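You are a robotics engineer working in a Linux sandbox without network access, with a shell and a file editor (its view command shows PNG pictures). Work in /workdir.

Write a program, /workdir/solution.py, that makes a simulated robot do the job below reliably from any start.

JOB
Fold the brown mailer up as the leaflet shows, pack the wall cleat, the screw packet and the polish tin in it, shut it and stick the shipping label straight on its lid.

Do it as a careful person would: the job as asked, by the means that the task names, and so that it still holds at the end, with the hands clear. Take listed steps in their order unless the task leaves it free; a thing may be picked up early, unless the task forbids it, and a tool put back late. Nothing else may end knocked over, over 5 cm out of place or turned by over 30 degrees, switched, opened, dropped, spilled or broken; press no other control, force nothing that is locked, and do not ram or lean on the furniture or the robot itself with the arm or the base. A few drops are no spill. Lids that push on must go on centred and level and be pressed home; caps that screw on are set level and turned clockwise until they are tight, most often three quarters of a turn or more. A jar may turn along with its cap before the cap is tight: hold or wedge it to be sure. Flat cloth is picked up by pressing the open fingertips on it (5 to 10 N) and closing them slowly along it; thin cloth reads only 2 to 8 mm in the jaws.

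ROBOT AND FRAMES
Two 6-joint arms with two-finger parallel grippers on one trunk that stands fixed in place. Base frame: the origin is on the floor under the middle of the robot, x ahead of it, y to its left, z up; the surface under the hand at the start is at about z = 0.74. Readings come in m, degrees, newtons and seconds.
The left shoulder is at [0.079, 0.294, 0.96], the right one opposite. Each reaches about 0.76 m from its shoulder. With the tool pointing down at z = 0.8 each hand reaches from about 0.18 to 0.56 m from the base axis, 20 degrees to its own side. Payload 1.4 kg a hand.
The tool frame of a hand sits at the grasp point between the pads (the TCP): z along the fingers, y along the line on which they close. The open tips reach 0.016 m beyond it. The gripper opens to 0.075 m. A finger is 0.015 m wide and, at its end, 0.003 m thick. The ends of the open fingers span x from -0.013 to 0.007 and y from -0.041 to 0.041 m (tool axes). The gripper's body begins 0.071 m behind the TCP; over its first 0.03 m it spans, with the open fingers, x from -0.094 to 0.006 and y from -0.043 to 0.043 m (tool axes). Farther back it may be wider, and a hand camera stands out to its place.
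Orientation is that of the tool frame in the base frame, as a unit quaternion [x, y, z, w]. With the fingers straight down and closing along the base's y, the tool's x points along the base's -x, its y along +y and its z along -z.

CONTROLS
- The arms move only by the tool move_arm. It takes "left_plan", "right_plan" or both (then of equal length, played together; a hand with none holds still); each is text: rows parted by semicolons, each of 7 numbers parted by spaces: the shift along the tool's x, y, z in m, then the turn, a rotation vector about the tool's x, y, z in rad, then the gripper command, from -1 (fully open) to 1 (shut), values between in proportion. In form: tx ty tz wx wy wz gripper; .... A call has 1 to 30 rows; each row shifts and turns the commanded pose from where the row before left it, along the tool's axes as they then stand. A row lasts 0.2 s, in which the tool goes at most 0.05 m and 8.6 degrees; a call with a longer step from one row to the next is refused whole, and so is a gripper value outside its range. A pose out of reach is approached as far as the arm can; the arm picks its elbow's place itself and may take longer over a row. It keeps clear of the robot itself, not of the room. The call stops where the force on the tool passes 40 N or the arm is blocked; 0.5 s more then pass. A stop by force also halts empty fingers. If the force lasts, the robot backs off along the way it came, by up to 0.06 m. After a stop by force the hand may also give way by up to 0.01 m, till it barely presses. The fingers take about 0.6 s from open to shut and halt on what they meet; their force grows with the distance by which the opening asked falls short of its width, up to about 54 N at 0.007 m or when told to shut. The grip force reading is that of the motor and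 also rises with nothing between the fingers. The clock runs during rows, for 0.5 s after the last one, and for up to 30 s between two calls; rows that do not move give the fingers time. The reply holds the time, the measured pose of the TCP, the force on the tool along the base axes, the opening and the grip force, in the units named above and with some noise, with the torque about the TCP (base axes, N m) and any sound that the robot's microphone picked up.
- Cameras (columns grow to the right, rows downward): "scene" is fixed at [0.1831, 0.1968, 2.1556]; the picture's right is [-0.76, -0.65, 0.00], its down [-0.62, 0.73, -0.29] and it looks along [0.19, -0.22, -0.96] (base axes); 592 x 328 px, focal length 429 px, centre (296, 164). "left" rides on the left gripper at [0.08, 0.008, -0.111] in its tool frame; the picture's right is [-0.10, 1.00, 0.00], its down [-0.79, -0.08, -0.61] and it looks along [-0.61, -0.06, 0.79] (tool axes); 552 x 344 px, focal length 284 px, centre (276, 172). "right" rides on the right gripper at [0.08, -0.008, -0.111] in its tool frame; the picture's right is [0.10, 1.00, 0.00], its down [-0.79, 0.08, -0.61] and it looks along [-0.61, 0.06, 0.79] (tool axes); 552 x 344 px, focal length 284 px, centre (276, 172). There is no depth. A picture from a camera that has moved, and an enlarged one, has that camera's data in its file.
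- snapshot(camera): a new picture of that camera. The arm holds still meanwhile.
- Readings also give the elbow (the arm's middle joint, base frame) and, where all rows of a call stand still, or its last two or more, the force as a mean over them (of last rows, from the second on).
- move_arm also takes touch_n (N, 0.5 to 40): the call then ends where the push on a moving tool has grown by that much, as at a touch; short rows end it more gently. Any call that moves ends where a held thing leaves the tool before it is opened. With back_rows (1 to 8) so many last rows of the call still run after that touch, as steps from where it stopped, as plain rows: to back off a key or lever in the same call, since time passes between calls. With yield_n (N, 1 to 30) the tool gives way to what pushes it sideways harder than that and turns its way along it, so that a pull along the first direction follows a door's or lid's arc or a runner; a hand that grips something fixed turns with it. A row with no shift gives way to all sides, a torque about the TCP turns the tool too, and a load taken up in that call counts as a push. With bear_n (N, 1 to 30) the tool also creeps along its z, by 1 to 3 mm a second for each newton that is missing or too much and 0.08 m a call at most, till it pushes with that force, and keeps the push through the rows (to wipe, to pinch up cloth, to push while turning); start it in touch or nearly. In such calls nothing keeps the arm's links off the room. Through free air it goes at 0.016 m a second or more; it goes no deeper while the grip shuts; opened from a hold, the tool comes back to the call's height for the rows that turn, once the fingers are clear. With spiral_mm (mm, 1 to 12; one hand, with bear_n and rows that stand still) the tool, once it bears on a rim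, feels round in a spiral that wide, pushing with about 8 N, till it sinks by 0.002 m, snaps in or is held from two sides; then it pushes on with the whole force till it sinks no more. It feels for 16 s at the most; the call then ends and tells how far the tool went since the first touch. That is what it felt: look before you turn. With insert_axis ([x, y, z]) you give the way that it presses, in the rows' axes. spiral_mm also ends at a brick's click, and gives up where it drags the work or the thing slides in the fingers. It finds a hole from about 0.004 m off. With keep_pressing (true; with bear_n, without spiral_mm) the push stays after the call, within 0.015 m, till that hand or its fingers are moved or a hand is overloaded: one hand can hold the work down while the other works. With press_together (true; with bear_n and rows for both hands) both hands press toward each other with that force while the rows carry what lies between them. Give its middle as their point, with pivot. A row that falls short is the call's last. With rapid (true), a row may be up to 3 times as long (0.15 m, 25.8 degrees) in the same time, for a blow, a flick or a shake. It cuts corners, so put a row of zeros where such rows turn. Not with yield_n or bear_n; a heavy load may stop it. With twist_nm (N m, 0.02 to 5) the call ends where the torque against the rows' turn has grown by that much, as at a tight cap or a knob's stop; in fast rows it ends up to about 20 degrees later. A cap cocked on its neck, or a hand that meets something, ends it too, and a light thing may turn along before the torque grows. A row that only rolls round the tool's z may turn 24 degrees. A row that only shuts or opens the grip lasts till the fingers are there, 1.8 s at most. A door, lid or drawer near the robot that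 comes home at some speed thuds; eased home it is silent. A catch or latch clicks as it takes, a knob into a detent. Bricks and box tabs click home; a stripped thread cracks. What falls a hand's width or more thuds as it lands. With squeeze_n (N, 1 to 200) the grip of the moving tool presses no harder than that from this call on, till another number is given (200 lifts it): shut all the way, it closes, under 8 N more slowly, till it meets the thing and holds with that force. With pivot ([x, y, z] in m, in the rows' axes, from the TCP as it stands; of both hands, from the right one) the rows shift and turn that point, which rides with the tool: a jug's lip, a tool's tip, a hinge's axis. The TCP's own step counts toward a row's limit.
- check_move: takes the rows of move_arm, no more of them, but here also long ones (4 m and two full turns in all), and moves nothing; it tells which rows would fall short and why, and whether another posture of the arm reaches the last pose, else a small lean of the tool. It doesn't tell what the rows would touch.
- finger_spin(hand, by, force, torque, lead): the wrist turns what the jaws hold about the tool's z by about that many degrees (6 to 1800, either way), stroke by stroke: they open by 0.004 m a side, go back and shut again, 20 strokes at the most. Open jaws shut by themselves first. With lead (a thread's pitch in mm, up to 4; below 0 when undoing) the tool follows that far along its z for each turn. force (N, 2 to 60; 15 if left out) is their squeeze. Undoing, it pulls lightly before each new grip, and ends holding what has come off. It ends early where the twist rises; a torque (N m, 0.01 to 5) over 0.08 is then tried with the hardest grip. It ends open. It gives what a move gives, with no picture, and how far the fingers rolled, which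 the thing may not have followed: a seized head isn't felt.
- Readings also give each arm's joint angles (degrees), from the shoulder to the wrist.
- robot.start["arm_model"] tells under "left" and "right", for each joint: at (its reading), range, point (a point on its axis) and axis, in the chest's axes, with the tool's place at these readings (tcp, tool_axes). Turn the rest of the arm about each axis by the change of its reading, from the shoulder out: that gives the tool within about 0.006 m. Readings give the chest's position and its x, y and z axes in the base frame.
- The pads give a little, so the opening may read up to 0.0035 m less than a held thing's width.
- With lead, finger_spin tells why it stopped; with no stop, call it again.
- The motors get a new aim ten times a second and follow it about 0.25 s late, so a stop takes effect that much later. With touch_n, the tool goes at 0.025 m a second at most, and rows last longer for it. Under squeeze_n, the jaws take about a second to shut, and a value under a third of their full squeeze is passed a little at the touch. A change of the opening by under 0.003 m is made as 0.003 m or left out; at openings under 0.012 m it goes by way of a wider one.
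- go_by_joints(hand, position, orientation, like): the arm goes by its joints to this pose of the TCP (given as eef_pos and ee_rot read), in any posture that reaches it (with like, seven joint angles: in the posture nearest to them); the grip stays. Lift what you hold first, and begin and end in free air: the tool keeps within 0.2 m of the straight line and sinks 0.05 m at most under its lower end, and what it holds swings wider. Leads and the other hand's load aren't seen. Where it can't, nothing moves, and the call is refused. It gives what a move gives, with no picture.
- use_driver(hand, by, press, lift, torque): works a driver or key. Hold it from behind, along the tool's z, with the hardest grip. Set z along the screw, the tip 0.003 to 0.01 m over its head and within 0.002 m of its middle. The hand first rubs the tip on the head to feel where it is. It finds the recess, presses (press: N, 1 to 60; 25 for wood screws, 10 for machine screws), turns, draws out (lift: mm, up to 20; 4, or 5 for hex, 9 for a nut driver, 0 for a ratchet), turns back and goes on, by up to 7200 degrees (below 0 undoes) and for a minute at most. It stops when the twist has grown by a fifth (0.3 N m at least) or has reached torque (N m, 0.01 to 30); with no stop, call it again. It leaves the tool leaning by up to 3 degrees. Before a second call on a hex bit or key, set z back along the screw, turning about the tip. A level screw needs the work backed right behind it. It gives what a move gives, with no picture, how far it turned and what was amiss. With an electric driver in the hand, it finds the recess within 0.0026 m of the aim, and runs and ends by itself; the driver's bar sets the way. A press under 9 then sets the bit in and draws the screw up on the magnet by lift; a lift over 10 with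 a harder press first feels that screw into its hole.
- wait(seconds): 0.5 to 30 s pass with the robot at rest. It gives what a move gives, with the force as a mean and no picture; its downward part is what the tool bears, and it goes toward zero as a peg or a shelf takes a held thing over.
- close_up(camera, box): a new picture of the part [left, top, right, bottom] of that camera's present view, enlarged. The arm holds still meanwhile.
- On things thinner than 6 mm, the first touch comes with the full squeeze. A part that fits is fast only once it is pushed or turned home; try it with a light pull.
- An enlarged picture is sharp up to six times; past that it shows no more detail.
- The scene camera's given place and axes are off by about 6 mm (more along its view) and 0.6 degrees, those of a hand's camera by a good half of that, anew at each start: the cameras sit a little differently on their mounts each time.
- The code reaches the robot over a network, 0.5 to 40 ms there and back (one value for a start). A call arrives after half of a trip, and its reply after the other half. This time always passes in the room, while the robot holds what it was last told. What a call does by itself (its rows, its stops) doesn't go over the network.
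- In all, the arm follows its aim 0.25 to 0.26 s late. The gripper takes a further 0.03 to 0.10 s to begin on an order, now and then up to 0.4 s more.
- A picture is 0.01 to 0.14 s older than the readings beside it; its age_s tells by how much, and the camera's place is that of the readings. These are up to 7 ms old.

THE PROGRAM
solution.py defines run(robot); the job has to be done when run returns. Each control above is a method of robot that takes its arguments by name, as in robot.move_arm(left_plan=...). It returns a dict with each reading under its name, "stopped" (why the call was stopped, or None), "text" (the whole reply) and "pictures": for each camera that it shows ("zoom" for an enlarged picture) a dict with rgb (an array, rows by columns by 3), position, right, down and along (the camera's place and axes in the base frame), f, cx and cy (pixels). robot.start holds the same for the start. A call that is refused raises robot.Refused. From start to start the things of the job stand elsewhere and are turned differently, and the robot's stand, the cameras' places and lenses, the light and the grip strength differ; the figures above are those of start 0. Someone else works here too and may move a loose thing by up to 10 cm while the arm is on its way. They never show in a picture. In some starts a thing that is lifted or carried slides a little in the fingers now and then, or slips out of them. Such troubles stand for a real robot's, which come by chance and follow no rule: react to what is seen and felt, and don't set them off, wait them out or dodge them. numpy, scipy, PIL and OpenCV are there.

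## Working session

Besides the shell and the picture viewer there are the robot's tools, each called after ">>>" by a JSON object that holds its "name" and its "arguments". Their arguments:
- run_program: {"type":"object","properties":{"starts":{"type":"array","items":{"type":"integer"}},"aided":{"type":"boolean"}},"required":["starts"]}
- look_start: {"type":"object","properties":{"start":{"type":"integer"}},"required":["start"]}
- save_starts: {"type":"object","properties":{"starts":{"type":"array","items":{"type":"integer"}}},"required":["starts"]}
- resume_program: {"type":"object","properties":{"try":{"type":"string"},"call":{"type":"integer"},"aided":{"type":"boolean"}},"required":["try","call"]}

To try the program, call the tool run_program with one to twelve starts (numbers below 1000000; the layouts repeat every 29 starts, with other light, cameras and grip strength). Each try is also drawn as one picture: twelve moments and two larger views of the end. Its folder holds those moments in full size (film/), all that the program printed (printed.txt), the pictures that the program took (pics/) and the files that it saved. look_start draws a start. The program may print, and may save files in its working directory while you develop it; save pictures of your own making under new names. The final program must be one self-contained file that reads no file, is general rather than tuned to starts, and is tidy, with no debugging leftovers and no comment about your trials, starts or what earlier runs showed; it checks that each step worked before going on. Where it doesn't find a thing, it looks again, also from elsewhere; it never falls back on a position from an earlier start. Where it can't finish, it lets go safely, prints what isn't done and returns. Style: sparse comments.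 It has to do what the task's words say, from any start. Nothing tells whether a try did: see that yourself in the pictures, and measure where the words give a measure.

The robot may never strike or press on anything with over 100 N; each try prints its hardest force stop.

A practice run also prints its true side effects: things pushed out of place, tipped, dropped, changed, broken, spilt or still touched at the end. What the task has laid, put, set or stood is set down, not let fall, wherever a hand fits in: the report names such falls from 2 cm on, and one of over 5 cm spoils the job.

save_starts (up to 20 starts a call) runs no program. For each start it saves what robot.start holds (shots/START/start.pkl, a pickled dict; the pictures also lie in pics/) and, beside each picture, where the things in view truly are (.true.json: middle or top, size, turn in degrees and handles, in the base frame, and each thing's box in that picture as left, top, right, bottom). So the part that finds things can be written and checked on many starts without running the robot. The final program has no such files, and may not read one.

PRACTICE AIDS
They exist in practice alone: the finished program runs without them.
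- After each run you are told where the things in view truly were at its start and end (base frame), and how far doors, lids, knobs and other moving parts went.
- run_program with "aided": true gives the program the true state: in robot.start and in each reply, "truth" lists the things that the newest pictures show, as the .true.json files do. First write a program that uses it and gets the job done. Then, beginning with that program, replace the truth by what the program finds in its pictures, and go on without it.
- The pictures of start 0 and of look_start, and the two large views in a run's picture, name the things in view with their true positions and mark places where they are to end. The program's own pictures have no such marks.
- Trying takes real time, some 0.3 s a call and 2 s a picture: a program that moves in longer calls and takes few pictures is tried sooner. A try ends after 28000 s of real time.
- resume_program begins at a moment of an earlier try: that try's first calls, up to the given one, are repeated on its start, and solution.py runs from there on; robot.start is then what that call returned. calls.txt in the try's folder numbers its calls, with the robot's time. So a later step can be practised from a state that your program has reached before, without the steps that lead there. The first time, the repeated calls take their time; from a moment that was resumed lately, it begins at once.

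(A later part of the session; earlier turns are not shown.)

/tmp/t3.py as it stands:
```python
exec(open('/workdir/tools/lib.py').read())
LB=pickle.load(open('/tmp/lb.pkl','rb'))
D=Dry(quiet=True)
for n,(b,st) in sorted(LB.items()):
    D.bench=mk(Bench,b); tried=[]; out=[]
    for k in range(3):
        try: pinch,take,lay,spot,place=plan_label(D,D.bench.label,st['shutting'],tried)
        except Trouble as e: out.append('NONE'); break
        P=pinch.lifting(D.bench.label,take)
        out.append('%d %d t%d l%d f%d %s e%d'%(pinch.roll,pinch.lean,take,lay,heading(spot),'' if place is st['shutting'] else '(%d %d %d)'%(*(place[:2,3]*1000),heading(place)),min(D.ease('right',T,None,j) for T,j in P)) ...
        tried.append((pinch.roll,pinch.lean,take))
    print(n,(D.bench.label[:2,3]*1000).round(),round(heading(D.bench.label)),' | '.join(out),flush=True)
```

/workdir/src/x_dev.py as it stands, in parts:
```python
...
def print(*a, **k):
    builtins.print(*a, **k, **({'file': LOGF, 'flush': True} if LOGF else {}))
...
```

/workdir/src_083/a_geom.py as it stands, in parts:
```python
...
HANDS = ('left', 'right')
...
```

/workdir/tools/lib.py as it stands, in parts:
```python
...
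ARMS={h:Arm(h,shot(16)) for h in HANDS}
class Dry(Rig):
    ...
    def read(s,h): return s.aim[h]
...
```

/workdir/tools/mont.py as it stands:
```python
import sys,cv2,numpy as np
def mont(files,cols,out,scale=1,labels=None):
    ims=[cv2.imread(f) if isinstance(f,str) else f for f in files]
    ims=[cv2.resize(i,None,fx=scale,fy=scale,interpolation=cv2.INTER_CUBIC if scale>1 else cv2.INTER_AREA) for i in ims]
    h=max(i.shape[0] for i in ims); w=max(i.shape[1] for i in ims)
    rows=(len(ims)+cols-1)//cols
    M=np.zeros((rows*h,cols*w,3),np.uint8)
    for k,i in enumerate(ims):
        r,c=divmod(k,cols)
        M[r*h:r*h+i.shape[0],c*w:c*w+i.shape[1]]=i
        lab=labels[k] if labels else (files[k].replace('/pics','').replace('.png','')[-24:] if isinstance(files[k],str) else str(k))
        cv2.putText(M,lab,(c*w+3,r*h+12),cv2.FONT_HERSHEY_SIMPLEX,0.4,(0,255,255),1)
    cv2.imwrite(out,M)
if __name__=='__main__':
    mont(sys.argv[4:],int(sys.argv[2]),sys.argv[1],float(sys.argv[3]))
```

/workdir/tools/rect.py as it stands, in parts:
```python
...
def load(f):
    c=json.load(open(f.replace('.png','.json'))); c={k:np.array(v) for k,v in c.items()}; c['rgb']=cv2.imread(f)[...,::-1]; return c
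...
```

```bash
cd /workdir && timeout 560 python3 /tmp/t3.py; sed -n '/^CK 8/,$p' runs/087_start28/log.txt | grep -E 'plan|seen|Look' | cut -c1-90;  sed -n '/^CK 8/,$p' runs/087_start1/log.txt | grep -E 'plan|seen|Look' | cut -c1-90
```

```text
0 [ 534. -397.] -81 90 0 t45 l45 f0  e13 | 90 0 t35 l45 f0  e12 | 90 0 t55 l45 f0  e14
1 [ 479. -401.] -53 -90 -40 t45 l45 f0 (430 0 -50) e9 | -90 -40 t55 l45 f0 (430 0 -50) e11 | -90 -40 t45 l45 f0 (430 0 -50) e9
2 [ 490. -423.] -54 -90 -30 t45 l45 f0 (430 0 -50) e10 | -90 -30 t35 l45 f0 (430 0 -50) e9 | -90 -40 t45 l45 f0 (430 0 -50) e9
3 [ 434. -470.] -103 90 0 t45 l45 f0  e13 | 90 0 t35 l45 f0  e12 | 90 0 t55 l45 f0  e14
4 [ 402. -331.] -116 90 0 t45 l45 f0  e13 | 90 0 t35 l45 f0  e12 | 90 0 t55 l45 f0  e14
5 [ 335. -348.] -122 90 0 t45 l45 f0  e13 | 90 0 t55 l45 f0  e14 | 90 -20 t45 l45 f0  e11
6 [ 560. -459.] -115 90 0 t45 l45 f0  e13 | 90 0 t35 l45 f0  e12 | 90 0 t55 l45 f0  e14
7 [ 447. -383.] -107 90 0 t45 l45 f0  e13 | 90 0 t35 l45 f0  e12 | 90 0 t55 l45 f0  e14
8 [ 537. -392.] -74 90 -20 t45 l45 f0  e11 | 90 -20 t35 l45 f0  e10 | 90 -20 t55 l45 f0  e12
9 [ 331. -395.] -73 90 -20 t70 l45 f0  e15 | 90 -20 t75 l45 f0  e16 | 90 -20 t70 l45 f0  e15
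10 [ 418. -390.] -94 90 0 t45 l45 f0  e13 | 90 0 t55 l45 f0  e14 | 90 -20 t45 l45 f0  e11
11 [ 428. -390.] -64 -90 -20 t45 l45 f0 (430 0 -50) e11 | -90 -20 t35 l45 f0 (430 0 -50) e10 | -90 0 t65 l45 f0 (430 0 -70) e15
12 [ 352. -382.] -80 90 -20 t65 l45 f0  e14 | 90 -20 t70 l45 f0  e15 | 90 -20 t75 l45 f0  e16
13 [ 498. -425.] -74 90 -20 t45 l45 f0  e11 | 90 -20 t35 l45 f0  e10 | 90 -20 t55 l45 f0  e12
14 [ 248. -387.] -108 90 -40 t75 l45 f0 (430 0 -70) e14 | 90 -40 t70 l45 f0 (430 0 -70) e13 | 90 -40 t75 l45 f0 (430 0 -70) e14
15 [ 397. -412.] -88 90 0 t45 l45 f0  e13 | 90 0 t55 l45 f0  e14 | 90 0 t45 l45 f0  e13
16 [ 490. -328.] -81 90 0 t45 l45 f0  e13 | 90 0 t35 l45 f0  e12 | 90 0 t55 l45 f0  e14
17 [ 451. -588.] -101 90 0 t35 l45 f0  e12 | 90 -20 t45 l45 f0  e11 | 90 -20 t35 l45 f0  e10
18 [ 400. -392.] -70 90 -20 t55 l45 f0  e12 | 90 -20 t65 l45 f0  e14 | 90 -20 t70 l45 f0  e15
19 [ 394. -358.] -76 90 -20 t55 l45 f0  e12 | 90 0 t70 l45 f0  e16 | 90 0 t75 l45 f0  e18
20 [ 310. -445.] -61 -90 -30 t75 l45 f0 (430 0 -50) e14 | -90 -30 t70 l45 f0 (430 0 -50) e10 | -90 -30 t75 l45 f0 (430 0 -50) e14
21 [ 382. -481.] -90 90 -20 t55 l45 f0  e12 | 90 -20 t65 l45 f0  e14 | 90 -20 t55 l45 f0  e12
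22 [ 340. -440.] -67 -90 -20 t55 l45 f0 (430 0 -50) e5 | -90 -20 t65 l45 f0 (430 0 -50) e14 | -90 -20 t70 l45 f0 (430 0 -50) e15
23 [ 263. -363.] -118 90 -20 t65 l45 f0  e14 | 90 -20 t70 l45 f0  e15 | 90 -20 t75 l45 f0  e16
24 [ 387. -387.] -110 90 0 t45 l45 f0  e13 | 90 0 t55 l45 f0  e14 | 90 -20 t45 l45 f0  e11
25 [ 281. -387.] -102 90 0 t70 l45 f0  e16 | 90 0 t75 l45 f0  e18 | 90 -20 t65 l45 f0  e14
26 [ 333. -376.] -88 90 0 t65 l45 f0  e15 | 90 0 t70 l45 f0  e16 | 90 0 t75 l45 f0  e18
27 [ 343. -327.] -105 90 0 t55 l45 f0  e14 | 90 -20 t45 l45 f0  e11 | 90 0 t65 l45 f0  e15
28 [ 484. -352.] -58 90 -20 t35 l45 f0  e9 | -90 -20 t45 l45 f0 (430 27 -50) e11 | 90 -30 t35 l45 f0 (430 27 -70) e9
[459] plan -90 -20 45 45 0.00 [430.   23.7] -50.0
[474] seen [393.1  10.4] -86.1 0.47 | (392 10 -86 0) front=89 Lfe=90 Linner=101 Lwing=93 L
[488] seen [401.4   3.2] -81.0 0.44 | None back=91 front=89 Lfe=90 Linner=101 Lwing=93 Lou
[503] seen [405.8   9.6] -74.4 0.43 | None back=91 front=89 Lfe=90 Linner=101 Lwing=93 Lou
[521] seen [414.6   8.2] -69.8 0.33 | None back=91 front=89 Lfe=90 Linner=101 Lwing=93 Lou
[529] seen [414.7   8.4] -69.9 0.30 | None back=91 front=89 Lfe=90 Linner=101 Lwing=93 Lou
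[532] plan 90 -40 45 45 0.00 [414.7   8.4] -69.9
[545] seen [414.8   8.3] -69.8 0.34 | None back=91 front=89 Lfe=90 Linner=101 Lwing=93 Lou
[592] seen [414.7   8.4] -69.9 0.29 | None back=91 front=89 Lfe=90 Linner=100 Lwing=92 Lou
[407] plan -90 -40 45 45 0.00 [430.   0.] -50.0
[419] seen [397.2 -11.4] -82.3 0.47 | (398 -12 -82 0) Linner=100 Lwing=94 Louter=90 Ltop=7
[430] seen [407.9 -17.1] -76.2 0.46 | (409 -18 -76 0) Linner=100 Lwing=94 Louter=90 Ltop=7
[443] seen [409.2 -13.2] -69.0 0.41 | (410 -14 -69 0) back=91 front=89 Linner=100 Lwing=94
[456] seen [425.2 -12.3] -63.6 0.34 | (426 -13 -63 0) back=91 front=89 Linner=100 Lwing=94
[464] seen [424.7 -11.6] -63.6 0.37 | (426 -13 -63 0) back=91 front=89 Linner=100 Lwing=94
[467] plan -90 -40 45 45 0.00 [430.  -11.6] -50.0
[480] seen [430.7 -14.9] -53.8 0.43 | (431 -15 -54 0) back=91 front=89 Linner=100 Lwing=94
[494] seen [427.2  -6.1] -49.1 0.35 | (428 -6 -49 0) back=91 front=89 Linner=100 Lwing=94 
[502] seen [427.1  -6.1] -49.1 0.34 | (428 -6 -49 0) back=91 front=89 Linner=100 Lwing=94 
[505] plan -90 -40 45 45 0.00 [427.1  -6.1] -49.1
[519] seen [427.1  -6.1] -49.1 0.36 | (428 -6 -49 0) back=91 front=89 Linner=100 Lwing=94 
[566] seen [427.3  -5.8] -49.5 0.37 | (428 -6 -49 0) back=91 front=89 Linner=100 Lwing=94 
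```

```bash
cd /workdir && python3 - <<'E'
exec(open('/workdir/tools/lib.py').read())
import glob
for run in sorted(glob.glob('/workdir/runs/087_*')):
    L=pickle.load(open(run+'/log.pkl','rb'))
    for n,aim,r,o in L:
        if 'out of reach' in r['text']:
            print(run[-8:],n,[l[:330] for l in r['text'].split('\n') if 'out of reach' in l], {h:np.round(r[h+'_joint angles']).tolist() for h in HANDS if h+' hand' in r['text'].split('out of reach')[1][:200] or 0})
E
grep -h 'tight travel' runs/087_*/log.txt | awk '$5<8' | head -20; python3 -c "
exec(open('/workdir/tools/lib.py').read())
print(np.degrees(ARMS['right'].limits))"
```

```text
7_start1 535 ['left hand out of reach, approached as far as the arm can: row 1 (row 1: joint 4 at its end (1 is at the shoulder); short by 0.005 m and 2.0 degrees)'] {}
_start14 554 ["right hand out of reach, approached as far as the arm can: row 1 (row 1: the arm would meet the robot's body; short by 0.015 m and 1.0 degrees)"] {}
_start14 588 ['left hand out of reach, approached as far as the arm can: row 8 (row 8: the arm would meet the other arm; short by 0.015 m and 4.0 degrees)'] {}
_start17 247 ['right hand out of reach, approached as far as the arm can: row 1 (row 1: the arm would meet the other arm; short by 0.019 m and 1.0 degrees)'] {}
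[505] tight travel right 6.3
[416] tight travel right -0.19
[[-148.  173.]
 [ -88.  118.]
 [   2.  175.]
 [ -88.   88.]
 [   2.  178.]
 [-118.  118.]]
```

```bash
cd /workdir && cat src/d_vision.py; cat src/i_shut.py
```

```text
# ---------------------------------------------------------------- seeing

MAT = vec(77, 90, 81)  # the colour to which the table's green mat is balanced


def greenness(rgb):
    return 1 - (rgb[..., 0] + rgb[..., 2] + 4) / (2 * rgb[..., 1] + 4)


def balance(rgb):
    """Channel gains that take out a camera's colour cast, or None where it sees too little of the mat."""
    smooth = cv2.GaussianBlur(rgb.astype(np.float32), (0, 0), 2)
    mat = smooth[(greenness(smooth) > 0.08) & (smooth[..., 1] > 0.5 * np.median(smooth[..., 1]))]
    return MAT / np.median(mat, 0) if len(mat) > 4000 else None


class View:
    """A picture with its camera's pose T (columns: right, down, along)."""

    def __init__(self, picture, gain=None):
        self.rgb = picture['rgb'].astype(np.float32) * np.float32(1 if gain is None else gain)
        self.f, self.centre = picture['f'], vec(picture['cx'], picture['cy'])
        u, _, vt = np.linalg.svd(np.c_[picture['right'], picture['down'], picture['along']])
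        self.given = pose(u @ vt, picture['position'])
        self.T = self.given
        self.size = vec(*self.rgb.shape[1::-1])
        smooth = cv2.GaussianBlur(self.rgb, (0, 0), 0.7)
        self.light = smooth.mean(2)
        self.warm = (smooth[..., 0] - smooth[..., 1]) / (self.light + 10)
        self.yellow = (smooth[..., 1] - smooth[..., 2]) / (self.light + 10)
        self.green = greenness(cv2.GaussianBlur(self.rgb, (0, 0), 1.2))

    def project(self, points, T=None):
        d = apply(inv(self.T if T is None else T), points)
        return self.centre + self.f * d[..., :2] / np.maximum(d[..., 2:], 1e-3)

    def rays(self, pixels):
        d = (np.asarray(pixels, float) - self.centre) / self.f
        return np.concatenate([d, np.ones(d.shape[:-1] + (1,))], -1) @ self.T[:3, :3].T

    def on_level(self, pixels, z):
        d = self.rays(pixels)
        return self.T[:3, 3] + d * ((z - self.T[2, 3]) / d[..., 2:])

    def sample(self, image, pixels, outside=np.nan):
        return map_coordinates(image, [pixels[..., 1] - 0.5, pixels[..., 0] - 0.5], order=1, cval=outside)


def grid(low, high, step, z):
    x, y = np.meshgrid(np.arange(low[0], high[0], step), np.arange(low[1], high[1], step))
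    return np.stack([x, y, np.full_like(x, z)], -1)


def stencil(outlines, yaw, step, half):
    shape = np.zeros((2 * half + 1,) * 2, np.uint8)
    for outline in outlines:
        corners = outline @ turn(EZ, yaw)[:2, :2].T / step + half
        cv2.fillPoly(shape, [np.round(corners * 16).astype(np.int32)], 1, shift=4)
    return shape.astype(np.float32)


def card_evidence(view, points):
    """1 where the picture shows card at these points, -1 where it shows the mat."""
    pixels = view.project(points)
    warm, yellow = view.sample(view.warm, pixels, 0), view.sample(view.yellow, pixels, 0)
    return np.float32((warm > 0.08) & (warm < 0.32) & (yellow > 0.1)) - (warm < -0.08)


def shadows(view, mailer):
    """What each panel covers of the table for this camera, from the mailer's middle."""
    return {name: (view.on_level(view.project(corners), TABLE) - mailer.place[:3, 3])[:, :2]
            for name, corners in mailer.corners().items()}


def find_mailer(view, mailer, turns):
    """Best match of the mailer's shape, turned by one of these angles, to the card in view; and its score."""
    step, low, half = 4 * MM, vec(-0.3, -0.95), 100
    evidence = card_evidence(view, grid(low, (1.2, 0.85), step, TABLE))
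    best = (None, -np.inf)
    for angle in turns:
        place = mailer.place @ pose(turn(EZ, angle))
        shape = stencil(shadows(view, Mailer(place, mailer.angles)).values(), 0, step, half)
        ring = cv2.dilate(shape, np.ones((9, 9), np.uint8)) - shape
        _, score, _, spot = cv2.minMaxLoc(cv2.matchTemplate(evidence, shape - ring, cv2.TM_CCORR))
        score /= shape.sum() + ring.sum()
        if score > best[1]:
            best = (Mailer(on_table(*(low + (vec(*spot) + half) * step), heading(place)), mailer.angles), score)
    return best


def fold_angle(view, mailer, name, angles):
    """The angle of a panel that best explains where card is seen; of equally good ones, the nearest to the expected."""
    step, half = 2 * MM, 200
    evidence = card_evidence(view, grid((-half * step,) * 2, ((half + 0.5) * step,) * 2, step, 0) + mailer.place[:3, 3])
    evidence -= 0.4 * (evidence == 0)
    return max(angles, key=lambda angle: (stencil(shadows(view, mailer.folded({name: angle})).values(), 0, step, half)
                                          * evidence).sum() - 1.5 * abs(angle - mailer.angles[name]))


def rim_in_view(view, mailer, T):
    """The edge points that stand out against the background, and their outward normals."""
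    frames = mailer.frames()
    stack = np.array([frames[name] for name in NAMES])[RIM_PANEL]
    points = np.einsum('nij,nj->ni', stack[:, :3, :3], RIM) + stack[:, :3, 3]
    out, up = np.einsum('nij,nj->ni', stack[:, :3, :3], RIM_OUT), stack[:, :3, 2]
    sight = T[:3, 3] - points
    lean = -np.sign((sight * out).sum(1) * (sight * up).sum(1))
    return points + up * (lean * CARD / 2)[:, None], out, up, frames


def edge_offsets(view, pixels, normals, span):
    """Along each normal, how far off the step from card colour to another lies, and its height."""
    s = np.arange(-span - 2, span + 2.01, 0.5)
    line = pixels[:, None] + s[:, None] * normals[:, None]
    warm = view.sample(view.warm, line)
    lit = view.sample(view.light, line, 0) > 0.4 * np.percentile(view.light, 75)
    drop = np.nan_to_num(warm[:, :-4] - warm[:, 4:]) * (lit[:, :-4] & lit[:, 4:] & (warm[:, :-4] < 0.5))
    k, rows = np.clip(drop.argmax(1), 2, drop.shape[1] - 3), np.arange(len(pixels))
    near = np.stack([drop[rows, k + j] for j in range(-2, 3)], 1).clip(0) ** 2
    return s[2:-2][k] + 0.5 * (near @ np.arange(-2, 3)) / (near.sum(1) + 1e-9), drop[rows, k]


def fit_flat(views, mailer, spans, sd=(0.01, 0.05)):
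    """Fits one camera's pose to the blank's outline: pose, its information matrix, points that fit."""
    T = start = views[0].T
    prior = np.diag(np.repeat(sd, 3) ** -2.0)
    flat = ~np.any([inside(panel[3], (RIM + 5 * MM * RIM_OUT)[:, :2]) for panel in PANELS.values()], 0)
    for span in spans:
        points, out, up, _ = rim_in_view(views[0], mailer, T)
        found = []
        for view in views:
            pixels = view.project(points, T)
            along = view.project(points + np.cross(up, out) * MM, T) - pixels
            normals = along[:, ::-1] * (1, -1) / (np.linalg.norm(along, axis=1)[:, None] + 1e-9)
            normals *= np.sign(((view.project(points + out * MM, T) - pixels) * normals).sum(1))[:, None]
            offset, height = edge_offsets(view, pixels, normals, span)
            ok = flat & (height > 0.1)
            found.append((view, points[ok], normals[ok], ((pixels * normals).sum(1) + offset)[ok]))

        def misfit(T):
            return np.concatenate([(v.project(p, T) * n).sum(1) - aim for v, p, n, aim in found])

        for _ in range(4):
            r = misfit(T)
            J = np.stack([(misfit(T @ nudge(d)) - r) / 1e-5 for d in np.eye(6) * 1e-5], 1)
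            w = 1 / (1 + (r / (0.15 * span)) ** 2) / (0.3 * span) ** 2
            info = J.T @ (J * w[:, None])
            T = T @ nudge(-np.linalg.solve(info + prior, J.T @ (w * r) + prior @ gap(start, T)))
    return T, info, int((np.abs(r) < 1).sum())


def fingertips(views):
    """Where a hand's camera sees the two open fingers' points, which stay dark in all of its views."""
    view, spots = views[0], []
    steady = np.percentile([view.light for view in views], 65, axis=0)
    for side in (-1, 1):
        point = vec(5, side * 38.3, 16) * MM
        pixel, behind = view.project(apply(view.hand, [point, point - EZ * 5 * MM + EY * side * MM]))
        scale = view.f / 284
        patch = pixel + grid((-32 * scale,) * 2, (32 * scale,) * 2, 0.25 * scale, 0)[..., :2]
        light = view.sample(steady, patch, 255)
        dark = light < np.percentile(light, (2, 60)).mean()
        _, parts, stats, _ = cv2.connectedComponentsWithStats(np.uint8(dark))
        finger = patch[parts == 1 + stats[1:, cv2.CC_STAT_AREA].argmax()]
        depth = finger @ unit(pixel - behind)
        spots.append(finger[depth > depth.max() - 1.5 * scale].mean(0))
    return (np.array(spots) - view.centre) / view.f


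def rim_points(mailer):
    frames = mailer.frames()
    stack = np.array([frames[name] for name in NAMES])[RIM_PANEL]
    return np.einsum('nij,nj->ni', stack[:, :3, :3], RIM) + stack[:, :3, 3]


def refit(views, mailer, free=(), spans=(20, 12, 6, 3, 2), sd=(0.01, 0.05, 15)):
    """Fits the mailer's place and the free panels' angles to its outline; also the share of it that fits."""
    spread = np.r_[sd[0], sd[0], sd[1], [sd[2]] * len(free)]

    def varied(x):
        return Mailer(mailer.place @ nudge(vec(x[0], x[1], 0, 0, 0, x[2])),
                      mailer.angles | {name: mailer.angles[name] + d for name, d in zip(free, x[3:])})

    x = np.zeros(len(spread))
    for span in spans:
        guess, found, expected = varied(x), [], 0
        for view in views:
            points, out, up, frames = rim_in_view(view, guess, view.T)
            pixels = view.project(points)
            along = view.project(points + np.cross(up, out) * MM) - pixels
            normals = along[:, ::-1] * (1, -1) / (np.linalg.norm(along, axis=1)[:, None] + 1e-9)
            normals *= np.sign(((view.project(points + out * MM) - pixels) * normals).sum(1))[:, None]
            offset, height = edge_offsets(view, pixels, normals, span)
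            eye = view.T[:3, 3]
            behind = view.on_level(pixels + normals * 4, TABLE - 5 * MM)
            ok = ~guess.hidden(eye, behind, frames)
            expected += ok.sum()
            ok &= height > 0.1
            found.append((view, ok, (points - rim_points(guess))[ok], normals[ok],
                          ((pixels * normals).sum(1) + offset)[ok]))

        def misfit(x):
            rim = rim_points(varied(x))
            return np.concatenate([(v.project(rim[ok] + d) * n).sum(1) - aim for v, ok, d, n, aim in found])

        for _ in range(3):
            r = misfit(x)
            J = np.stack([(misfit(x + d) - r) / 1e-3 for d in np.diag(spread) * 1e-3], 1)
            w = 1 / (1 + (r / (0.15 * span)) ** 2) / (0.3 * span) ** 2
            x = x - spread * np.linalg.solve(J.T @ (J * w[:, None]) + np.eye(len(x)), J.T @ (w * r) + x / spread)
    return varied(x), (np.abs(r) < 1.2).sum() / (expected + 1)


# ---------------------------------------------------------------- shutting

def grip_front(side):
    R = side.facing(40, 0, 88)
    side.go((side.tip(R, 130, -75, 130), 0.04), side.tip(R, 85, -66, 95))
    side.go(side.tip(R, 50, -65.6, 45), step=0.02, rest=1)
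    side.go((side.tip(R, 50, -65.6, 45), 0), rest=4)
    expect_layers(side, 1, 'the front wall')


def crease_tuck(rig, mailer):
    """Holds the tuck and swings the lid back under it, which folds it further than the wrist could."""
    side, other = Side(rig, mailer, 'right'), Side(rig, mailer, 'left')
    grip_front(other)
    anchor = rig.goal('left')

    def pinch(lid, tuck, u=24, y=287, jaw=0):
        bent = Side(rig, mailer.folded({'lid': lid, 'tuck': tuck}), 'right')
        return astride(bent, 'tuck', u, y, 1.5 + jaw / 2, 1.5 - jaw / 2, 35)

    def bend(*stages):
        pushes = [mailer.way(0, cosd(lid), sind(lid)) * force for lid, _, force in stages]
        rig.move({'right': [rig.arm['right'].pushing(pinch(*stage[:2])[0], push) for stage, push in zip(stages, pushes)],
                  'left': [rig.arm['left'].pushing(anchor, -push) for push in pushes]}, step=0.01, swing=5, rest=1)
        dbl(stages[-1], side, other)

    start = max(mailer.angles['lid'], 0) + 2, mailer.angles['tuck']
    side.go(pinch(*start, 135, 305, 55))
    side.go(pinch(*start, 70, 292, 55), pinch(*start, jaw=55), step=0.025, rest=1)
    side.go(pinch(*start), rest=4)
    expect_layers(side, 1, 'the tuck')
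    bend((-5, 25, 0), (-12, 55, 1.5), (-22, 85, 2.5))
    bend((-35, 105, 3), (-45, 125, 3.5))
    bend((-52, 135, 4), (-57, 140, 4))
    rig.pause(SETTING)
    expect_layers(side, 1, 'the tuck')
    bend((-45, 127, 2), (-30, 110, 1), (-15, 95, 0), (-3, 84, -0.5))
    rig.pause(4)
    side.go(pinch(-3, 84, jaw=22), rest=2)
    side.go(pinch(-3, 84, 55, 342, 22), step=0.02)
    let_go(other, 0.035, 0.07)
    rig.move({hand: [parked(hand)] for hand in HANDS})


def shut_lid(rig, mailer):
    """The left hand brings the lid down from behind; the right one blocks the box, then keeps the tuck in."""
    left, right = Side(rig, mailer, 'left'), Side(rig, mailer, 'right')
    extra = {hand: np.zeros(3) for hand in HANDS}
    held = {}

    def on_lid(lid, force, r=88):
        R = left.facing(np.interp(lid, (-20, 50), (32, 36)), np.interp(lid, (-20, 50), (8, -8)), 88)
        T = tool(R, mailer.folded({'lid': lid}).at(-10, 134.5 + r, -3, 'lid'))
        return T, mailer.way(0, -cosd(lid), -sind(lid)) * force

    def in_front(y, z, force=0, u=0):
        return right.tip(right.facing(3, 44, 88), u, y, z), mailer.way(0, force)

    def follow(**paths):
        """Plays the paths, then makes up for what the soft wrists give."""
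        for _ in range(3):
            rig.move({hand: [shifted(rig.arm[hand].pushing(*stage), extra[hand]) for stage in path]
                      for hand, path in paths.items()}, step=0.008, rest=2)
            held.update({hand: path[-1] for hand, path in paths.items()})
            if rig.force('left')[2] > 14:
                raise Trouble('the lid is blocked')
            off = {hand: apply(T, TIP) - apply(rig.where(hand), TIP) for hand, (T, _) in held.items()}
            if max(map(norm, off.values())) < 4 * MM:
                break
            for hand in held:
                extra[hand] += 0.8 * off[hand]
            paths = {hand: [stage] for hand, stage in held.items()}
        dbl('', right, left, extra)

    start = on_lid(-40, 0, 100)[0]
    rig.move({'left': [(shifted(start, mailer.way(-140, -20, 40) * MM), 0), shifted(start, EZ * 0.02), start],
              'right': [(in_front(-90, 130, u=160)[0], 0), in_front(-90, 90)[0], in_front(-88, 50, u=-8)[0]]}, rest=1)
    extra['right'] = settle(rig, 'right', in_front(-81, 47, u=-8)[0], 0, 3 * MM)
    follow(left=[on_lid(-20, 0, 105), on_lid(0, 1, 105), on_lid(20, 1.5, 100), on_lid(35, 2, 94), on_lid(52, 2.5)],
           right=[in_front(-73, 47, u=-8)])
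    rig.pause(5)
    follow(right=[in_front(-80, 58), in_front(-95, 85), in_front(-95, 120), in_front(-72, 158)])
    follow(right=[in_front(-60, 135), in_front(-48, 107, 3)])
    follow(left=[on_lid(63, 3)], right=[in_front(-52, 87, 3)])
    follow(left=[on_lid(76, 3)], right=[in_front(-62, 85, 1.5)])
    right.go(in_front(-85, 105, u=45)[0], step=0.012)
    left.go(*[shifted(rig.arm['left'].pushing(*on_lid(*stage)), extra['left']) for stage in ((83, 4), (92, 8))], step=0.006)
    if apply(rig.where('left'), TIP)[2] > TABLE + 0.078:
        raise Trouble('the lid does not go all the way down')
    withdraw(rig, 'right')
    rig.pause(SETTING)
    dbl('', right, left, extra)
    withdraw(rig, 'left')


def is_shut(rig, mailer):
    """Looks across the box from its side: no card may show where an open lid would be."""
    travel(rig, 'left', tool(leaning(-70, 15), mailer.at(-285, -70, 275), rig.arm['left'].camera[:3, 3]), None, JAW)
    view = rig.look('left')
    travel(rig, 'left', parked('left'))
    shows = [np.mean(card_evidence(view, np.array([mailer.folded({'lid': lid}).at(u, y, 0, 'lid') for u in (72, 86)
                                                   for y in (230, 242, 254)])) > 0) for lid in (0, 20, 40, 55, 70)]
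    dbg_note('lid shows', *shows)
    return max(shows) < 0.6
```

```bash
cd /workdir && wc -l src/*.py && cat src/a_geom.py src/b_arm.py
```

```text
   116 src/a_geom.py
   103 src/b_arm.py
   130 src/c_mailer.py
   212 src/d_vision.py
    59 src/d_wares.py
   107 src/d_xlabel.py
   239 src/e_rig.py
   118 src/f_calib.py
   168 src/f_plan.py
   363 src/g_fold.py
   188 src/h_pack.py
   106 src/i_shut.py
   150 src/j_label.py
   232 src/k_job.py
     2 src/x1.py
     2 src/x2.py
    17 src/x3.py
    14 src/x4.py
    32 src/x_base.py
   103 src/x_dev.py
  2461 total
"""Folds a roll-end mailer, packs it, shuts it and labels it with two arms."""
import heapq
import itertools
import re

import cv2
import numpy as np
from scipy.ndimage import map_coordinates
from scipy.optimize import least_squares
from scipy.spatial.transform import Rotation

MM = 0.001
TABLE = 0.74
HANDS = ('left', 'right')
SIDE = {'left': 1, 'right': -1}
OTHER = {'left': 'right', 'right': 'left'}
EX, EY, EZ = np.eye(3)


class Trouble(Exception):
    """A step did not work."""


def vec(*values):
    return np.array(values, float)


def norm(v):
    return float(np.linalg.norm(v))


def unit(v):
    return np.asarray(v, float) / norm(v)


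def cosd(a):
    return np.cos(np.radians(a))


def sind(a):
    return np.sin(np.radians(a))


def wrap(degrees, period=360):
    return (degrees + period / 2) % period - period / 2


def rot(rotvec):
    return cv2.Rodrigues(np.asarray(rotvec, float))[0]


def rotvec(matrix):
    return Rotation.from_matrix(matrix).as_rotvec()


def turn(axis, degrees):
    return rot(unit(axis) * np.radians(degrees))


def pose(R=None, p=(0, 0, 0)):
    T = np.eye(4)
    T[:3, 3] = p
    if R is not None:
        T[:3, :3] = R
    return T


def inv(T):
    return pose(T[:3, :3].T, -T[:3, :3].T @ T[:3, 3])


def apply(T, points):
    return np.asarray(points, float) @ T[:3, :3].T + T[:3, 3]


def about(point, axis, degrees):
    R = turn(axis, degrees)
    return pose(R, point - R @ point)


def shifted(T, d):
    return pose(T[:3, :3], T[:3, 3] + d)


def nudge(x):
    return pose(rot(x[3:6]), x[:3])


def gap(A, B):
    """Shift and rotation vector that lead from pose A to pose B, in A's axes."""
    D = inv(A) @ B
    return np.r_[D[:3, 3], rotvec(D[:3, :3])]


def blend(A, B, t):
    R = A[:3, :3] @ rot(t * rotvec(A[:3, :3].T @ B[:3, :3]))
    return pose(R, A[:3, 3] + t * (B[:3, 3] - A[:3, 3]))


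def axes(z, x):
    z = unit(z)
    x = unit(np.asarray(x, float) - z * np.dot(x, z))
    return np.c_[x, np.cross(z, x), z]


def on_table(x, y, yaw):
    return pose(turn(EZ, yaw), (x, y, TABLE))


def flat(points, z=0.0):
    return np.c_[points, np.full(len(points), z)]


def heading(T):
    return float(np.degrees(np.arctan2(T[1, 0], T[0, 0])))


# ---------------------------------------------------------------- arms

TIP = vec(0, 0, 16) * MM
CORNER = vec(5, 0, 16) * MM  # where leaning fingertips touch
JAW = 0.075
MOVING = [0, 1, 3, 4, 5, 6]


FINGER = np.array([(x, y, z) for z in np.linspace(16, -55, 9) for y in (0, 2.5 + (16 - z) / 4)
                   for x in np.linspace(np.interp(-z, (-16, 35, 55), (-6, -58, -94)), 6, 4)]) * MM
PALM = np.array([(x, y, z) for x in np.linspace(-94, 6, 5) for y in np.linspace(-45, 45, 4) for z in (-64, -95)]
                + [(x, y, z) for x in (35, 65, 95) for y in (-21, 21) for z in (-96, -126)]) * MM


def tool(R, at, point=TIP):
    """The hand's pose with axes R that puts its given point at a place."""
    return pose(R, np.asarray(at, float) - R @ point)


class Arm:
    """Closed-form kinematics of one arm, with the offsets of its joint readings."""

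    def __init__(self, hand, start):
        model = start['arm_model'][hand]
        points = np.array(model['point'])[MOVING] + start['chest position']
        self.hand, self.side = hand, SIDE[hand]
        self.limits = np.radians(np.array(model['range'])[MOVING])
        self.base = vec(points[0, 0], points[0, 1], points[1, 2])
        self.offset = np.zeros(6)
        self.shift = np.zeros(3)
        self.mount = np.eye(4)

    SHOULDER, UPPER, FORE, WRIST = 0.02, 0.264, vec(0.245, 0.06), 0.074
    HAND = vec(0.044, 0, 0.1663)
    STIFFNESS = vec(200, 250, 200, 16, 16, 9)
    HOME = np.radians((0, 20, 88, 72, 90, 0))

    def chain(self, q):
        """Tool pose and the places of shoulder, elbow, wrist pitch and wrist yaw."""
        R1 = rot(EZ * (-self.side * q[0]))
        shoulder = self.base + R1[:, 0] * self.SHOULDER
        elbow = shoulder + R1 @ vec(np.sin(q[1]), 0, np.cos(q[1])) * self.UPPER
        R3 = R1 @ rot(EY * (q[1] + q[2] - np.pi / 2))
        pitch = elbow + R3 @ vec(self.FORE[0], 0, self.FORE[1])
        R4 = R3 @ rot(EY * q[3])
        wrist = pitch + R4[:, 0] * self.WRIST
        R = R4 @ rot(EZ * (self.side * (q[4] - np.pi / 2))) @ rot(EX * (-self.side * q[5])) @ np.c_[-EZ, EY, EX]
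        return pose(R, wrist + R @ self.HAND), (shoulder, elbow, pitch, wrist), R4

    def forward(self, q):
        return self.chain(q)[0]

    def inverse(self, T):
        """Joint angles for a pose, and how far inside their ranges they are (degrees)."""
        R = T[:3, :3]
        w = T[:3, 3] - R @ self.HAND - self.base
        yaw = np.arctan2(w[1], w[0])
        R = rot(-EZ * yaw) @ R
        pitch = np.pi / 2 + np.arctan2(-R[0, 2], -R[2, 2])
        swing = np.arcsin(np.clip(R[1, 2], -1, 1))
        rest = rot(-EZ * swing) @ rot(-EY * pitch) @ R
        roll = np.arctan2(rest[2, 1], rest[1, 1])
        x = np.hypot(w[0], w[1]) - self.SHOULDER - self.WRIST * np.cos(pitch)
        z = w[2] + self.WRIST * np.sin(pitch)
        fore, reach = norm(self.FORE), np.hypot(x, z)
        c = (reach ** 2 - self.UPPER ** 2 - fore ** 2) / (2 * self.UPPER * fore)
        bend = np.arccos(np.clip(c, -1, 1))
        q1 = np.arctan2(x, z) - np.arctan2(fore * np.sin(bend), self.UPPER + fore * np.cos(bend))
        q2 = bend + np.arctan2(self.FORE[1], self.FORE[0])
        q = vec(-self.side * yaw, q1, q2, pitch - q1 - q2 + np.pi / 2,
                np.pi / 2 + self.side * swing, -self.side * roll)
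        room = np.minimum(q - self.offset - self.limits[:, 0], self.limits[:, 1] - q + self.offset).min()
        return q, float(np.degrees(min(room, 0.6 * (bend - 0.15) - max(c - 1, 0))))

    def adjust(self, offset, shift, mount):
        """Takes over a calibration; in the home posture the wrist's offsets turn the hand without shifting it."""
        bent = self.forward(self.HOME + offset * (0, 0, 0, 1, 1, 1))
        self.offset, self.shift, self.mount = offset.copy(), shift + (self.forward(self.HOME) - bent)[:3, 3], nudge(mount)

    def to_true(self, T):
        return shifted(self.forward(self.inverse(T)[0] + self.offset), self.shift)

    def to_read(self, T):
        return self.forward(self.inverse(shifted(T, -self.shift))[0] - self.offset)

    def room(self, T):
        return self.inverse(T)[1]

    def pushing(self, T, force, point=TIP):
        """The pose to ask of the soft joints so that the hand, standing at T, pushes with a force."""
        q = self.inverse(T)[0]
        here = apply(self.forward(q), point)
        torque = [(apply(self.forward(q + d), point) - here) @ force / 1e-5 for d in np.eye(6) * 1e-5]
        return self.forward(q + torque / self.STIFFNESS)

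    def spheres(self, T, jaw):
        """Centres and radii that stand for the hand, the wrist and the forearm."""
        _, (_, elbow, pitch, wrist), R = self.chain(self.inverse(T)[0])
        hand = np.vstack([(FINGER + EY * jaw / 2) * (1, s, 1) for s in (-1, 1)] + [PALM])
        links = np.vstack([np.linspace(elbow, pitch, 7), np.linspace(pitch, wrist + T[:3, 2] * 0.05, 5),
                           wrist + R[:, 2] * 0.04, wrist + R[:, 2] * 0.075])
        return np.vstack([apply(T, hand), links]), np.r_[np.zeros(len(hand)), np.full(len(links), 0.035)]
```

```bash
cd /workdir && cat src/e_rig.py
```

```text
# ---------------------------------------------------------------- moving

DOWN = axes(-EZ, -EX)


def leaning(yaw, lean):
    """Hand axes with the fingers leaning toward a heading, closing level and across it."""
    return turn(EZ, yaw) @ turn(EY, -lean) @ DOWN


def grip_for(width):
    return float(np.clip(1 - 2 * width / JAW, -1, 1))


class Rig:
    """The robot in calibrated coordinates."""

    def __init__(self, robot):
        self.robot, self.reply = robot, robot.start
        self.arm = {hand: Arm(hand, robot.start) for hand in HANDS}
        self.aim = {hand: self.read(hand) for hand in HANDS}
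        self.grip = dict.fromkeys(HANDS, -1.0)
        self.bench, self.laden, self.clicks, self.halted = None, False, 0, set()
        pictures = robot.start['pictures']
        self.gain = {camera: balance(picture['rgb']) for camera, picture in pictures.items()}
        self.scene = View(pictures['scene'])
        for hand in HANDS:
            self.arm[hand].camera = inv(self.read(hand)) @ View(pictures[hand]).given

    def read(self, hand):
        return pose(Rotation.from_quat(self.reply[hand + '_ee_rot']).as_matrix(), self.reply[hand + '_eef_pos'])

    def where(self, hand):
        return self.arm[hand].to_true(self.read(hand))

    def goal(self, hand):
        return self.arm[hand].to_true(self.aim[hand])

    def force(self, hand):
        return np.array(self.reply.get(hand + '_mean force', self.reply[hand + '_contact_force']))

    def width(self, hand):
        return self.reply[hand + '_grip_width']

    def ease(self, hand, T, mailer=None, jaw=JAW, spare=0):
        """The least of a hand's room to the things about it (mm; they may come nearer by spare) and to its joints' ends."""
        arm = self.arm[hand]
        centres, radii = arm.spheres(T, jaw)
        radii = radii - (np.linalg.norm(centres - T[:3, 3], axis=1) < 0.025 + jaw / 2) * 8 * MM
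        trunk = np.maximum(centres[:, 0] - 0.162, centres[:, 2] - 0.862)
        rooms = [(trunk - radii).min(), (centres[:, 2] - radii - TABLE)[2 * len(FINGER):].min()]
        rooms += [thing.clearance(centres, radii) + spare * MM for thing in (mailer, self.bench) if thing]
        return min(min(rooms) / MM, 3 * arm.room(T))

    def move(self, paths, step=0.04, swing=7.5, rest=0, **options):
        """Plays lists of poses, or of (pose, jaw width), one list for each hand."""
        tracks = {hand: [] for hand in paths}
        last = {hand: self.goal(hand) for hand in paths}
        for k in range(max(map(len, paths.values()))):
            legs, count = {}, 1
            for hand, path in paths.items():
                target = path[min(k, len(path) - 1)]
                if isinstance(target, tuple):
                    target, self.grip[hand] = target[0], grip_for(target[1])
                d = gap(last[hand], target)
                count = max(count, int(np.ceil(max(norm(d[:3]) / step, np.degrees(norm(d[3:])) / swing) - 1e-3)))
                legs[hand] = target
            for hand, target in legs.items():
                tracks[hand] += [(self.arm[hand].to_read(blend(last[hand], target, (i + 1) / count)), self.grip[hand])
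                                 for i in range(count)]
                last[hand] = target
        for track in tracks.values():
            track += track[-1:] * rest
        self.play(tracks, **options)

    def play(self, tracks, **options):
        while any(tracks.values()):
            plans, aim = {}, dict(self.aim)
            for hand, track in tracks.items():
                rows = []
                for target, grip in track[:30]:
                    d = gap(aim[hand], target)
                    d *= min(1, 0.0495 / (norm(d[:3]) + 1e-9), 0.149 / (norm(d[3:]) + 1e-9))
                    rows.append(' '.join(f'{v:.6f}' for v in (*d, grip)))
                    aim[hand] = aim[hand] @ nudge(d)
                plans[hand + '_plan'] = ';'.join(rows)
            try:
                self.reply = self.robot.move_arm(**plans, **options)
            except self.robot.Refused as refusal:
                raise Trouble(f'a move was refused: {refusal}') from None
            self.aim, done, stopped, text = aim, 30, self.reply['stopped'], self.reply['text']
            self.clicks += text.count('click')
            if stopped or 'out of reach' in text:
                self.aim |= {hand: self.read(hand) for hand in tracks}
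                self.halted |= set(tracks)
                slipped = re.search(r'row (\d+).*left the tool', stopped or '')
                short = re.search(r'out of reach.*?row (\d+).*short by ([\d.]+) m and ([\d.]+)', text)
                if slipped and not self.laden:
                    done = int(slipped[1])
                elif short and not stopped and float(short[2]) < 0.013 and float(short[3]) < 8:
                    done = int(short[1])
                else:
                    raise Trouble(stopped or 'a pose was out of reach')
            for track in tracks.values():
                del track[:done]

    def anchor(self):
        """After a stop the commanded pose is known only roughly; a move by the joints sets it anew."""
        for hand in sorted(self.halted):
            T = self.aim[hand]
            try:
                self.reply = self.robot.go_by_joints(hand=hand, position=T[:3, 3].tolist(), like=list(self.reply[hand + '_joint angles']),
                                                     orientation=Rotation.from_matrix(T[:3, :3]).as_quat().tolist())
            except self.robot.Refused:
                continue
            self.halted.remove(hand)

    def go(self, hand, *path, **options):
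        self.move({hand: list(path)}, **options)

    def pause(self, seconds):
        self.reply = self.robot.wait(seconds=seconds)

    def look(self, camera, box=None):
        if box is None:
            picture = self.robot.snapshot(camera=camera)['pictures'][camera]
        else:
            picture = self.robot.close_up(camera=camera, box=[int(v) for v in box])['pictures']['zoom']
        if self.gain[camera] is None:
            self.gain[camera] = balance(picture['rgb'])
        view = View(picture, self.gain[camera])
        if camera == 'scene':
            view.T = self.scene.T
        else:
            arm = self.arm[camera]
            view.read = view.given @ inv(arm.camera)
            view.hand = arm.to_true(view.read)
            view.T = view.hand @ arm.camera @ arm.mount
        return view

    def zoom(self, points, margin=0.02):
        """An enlarged picture of the scene camera that holds these points."""
        pixels = self.scene.project(points)
        pad = margin * self.scene.f / norm(np.mean(points, 0) - self.scene.T[:3, 3])
        size = self.scene.size
        half = size / 2 * np.clip(((np.ptp(pixels, axis=0) + 2 * pad) / size).max(), 1 / 6, 1)
        middle = np.clip((pixels.min(0) + pixels.max(0)) / 2, half, size - half)
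        return self.look('scene', np.r_[middle - half, middle + half])


def parked(hand):
    return tool(turn(EZ, SIDE[hand] * 5) @ DOWN, (0.27, SIDE[hand] * 0.32, 0.96))


def apart(rig, left, right):
    """The room between the two arms at these poses (mm)."""
    (a, r), (b, s) = rig.arm['left'].spheres(left, 0), rig.arm['right'].spheres(right, 0.01)
    return (np.linalg.norm(a[:, None] - b, axis=2) - r[:, None] - s).min() / MM


def settle(rig, hand, T, jaw, tolerance=2 * MM, extra=(0, 0, 0)):
    """Brings the fingertips to T; returns the shift that makes up for the joints' sag."""
    extra = vec(*extra)
    for _ in range(3):
        rig.go(hand, (shifted(T, extra), jaw), step=0.015, rest=1)
        short = apply(T, TIP) - apply(rig.where(hand), TIP)
        if norm(short) < tolerance:
            break
        extra += 0.8 * short
    return extra


def bear_down(rig, poses, extra, force):
    """Sets hands down at poses on a surface and lowers their shifts until each one bears on it."""
    rig.move({hand: [shifted(T, extra[hand])] for hand, T in poses.items()}, step=0.006)
    for _ in range(5):
        rig.move({hand: [shifted(rig.arm[hand].pushing(T, -EZ * force, CORNER), extra[hand])] for hand, T in poses.items()},
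                 step=0.005, rest=2)
        light = [hand for hand in poses if rig.force(hand)[2] < force + 1.5]
        if not light:
            break
        for hand in light:
            extra[hand] = extra[hand] - EZ * 1.5 * MM


def travel(rig, hand, target, mailer=None, jaw=None):
    """Goes to a pose by the roomiest of a few ways, turning as the joints would."""
    arm, start = rig.arm[hand], rig.goal(hand)
    a, b, shift = arm.inverse(start)[0], arm.inverse(target)[0], target[:3, 3] - start[:3, 3]
    shares = np.linspace(0, 1, 3 + int(max(norm(shift) / 0.03, np.degrees(np.abs(b - a)).max() / 6.5)))[1:]
    line = [pose(arm.forward(a + t * (b - a))[:3, :3], start[:3, 3] + t * shift) for t in shares[:-1]]
    best = (-np.inf, None)
    for z, (x, y) in itertools.product((0, 0.05), ((0, 0), (0, 0.05), (-0.05, 0.1), (-0.08, 0), (0.05, 0))):
        way = [shifted(T, np.sin(np.pi * t) * vec(x, arm.side * y, z)) for T, t in zip(line, shares)]
        least = min(rig.ease(hand, T, mailer) for T in way)
        if least > best[0] + 3:
            best = (least, way)
        if least > 30:
            break
    dbg_travel(hand, best[0])
    rig.go(hand, *[T if jaw is None else (T, jaw) for T in best[1] + [target]], rest=1)


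def free_hands(rig, mailer):
    """Opens the fingers a little, backs them out of whatever they were at and brings the hands home."""
    rig.laden = False
    for hand in HANDS:
        for way in (-rig.where(hand)[:3, 2] * 0.06, EZ * 0.06, EZ * 0.1):
            T = rig.where(hand)
            if norm(T[:3, 3] - parked(hand)[:3, 3]) < 0.02:
                break
            try:
                rig.go(hand, (T, min(rig.width(hand) + 0.014, JAW)), rest=2, squeeze_n=200)
                rig.go(hand, shifted(T, way), step=0.012)
                travel(rig, hand, parked(hand), mailer, JAW)
            except Trouble:
                continue


def observe(rig, mailer, *free):
    """Looks where the mailer lies now and how the named panels stand."""
    def fit(guess):
        view = rig.zoom(np.vstack([rim_points(guess), rim_points(guess.folded(dict.fromkeys(free[:1], 0)))]))
        seen, share = refit([view], guess, free)
        for name in free:
            angle = fold_angle(view, seen, name, seen.angles[name] + np.arange(-100, 41, 5))
            if abs(angle - seen.angles[name]) > 20:
                seen, share = max((seen, share), refit([view], seen.folded({name: angle}), free), key=lambda found: found[1])
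        return seen, share

    seen, share = fit(mailer)
    if share < 0.45:
        guess, _ = find_mailer(rig.look('scene'), mailer, range(-60, 61, 3))
        seen, share = max((seen, share), fit(guess), key=lambda found: found[1])
    dbg_seen(rig, seen, share, free)
    if share < 0.17:
        raise Trouble('the mailer does not look as it should')
    return seen
```

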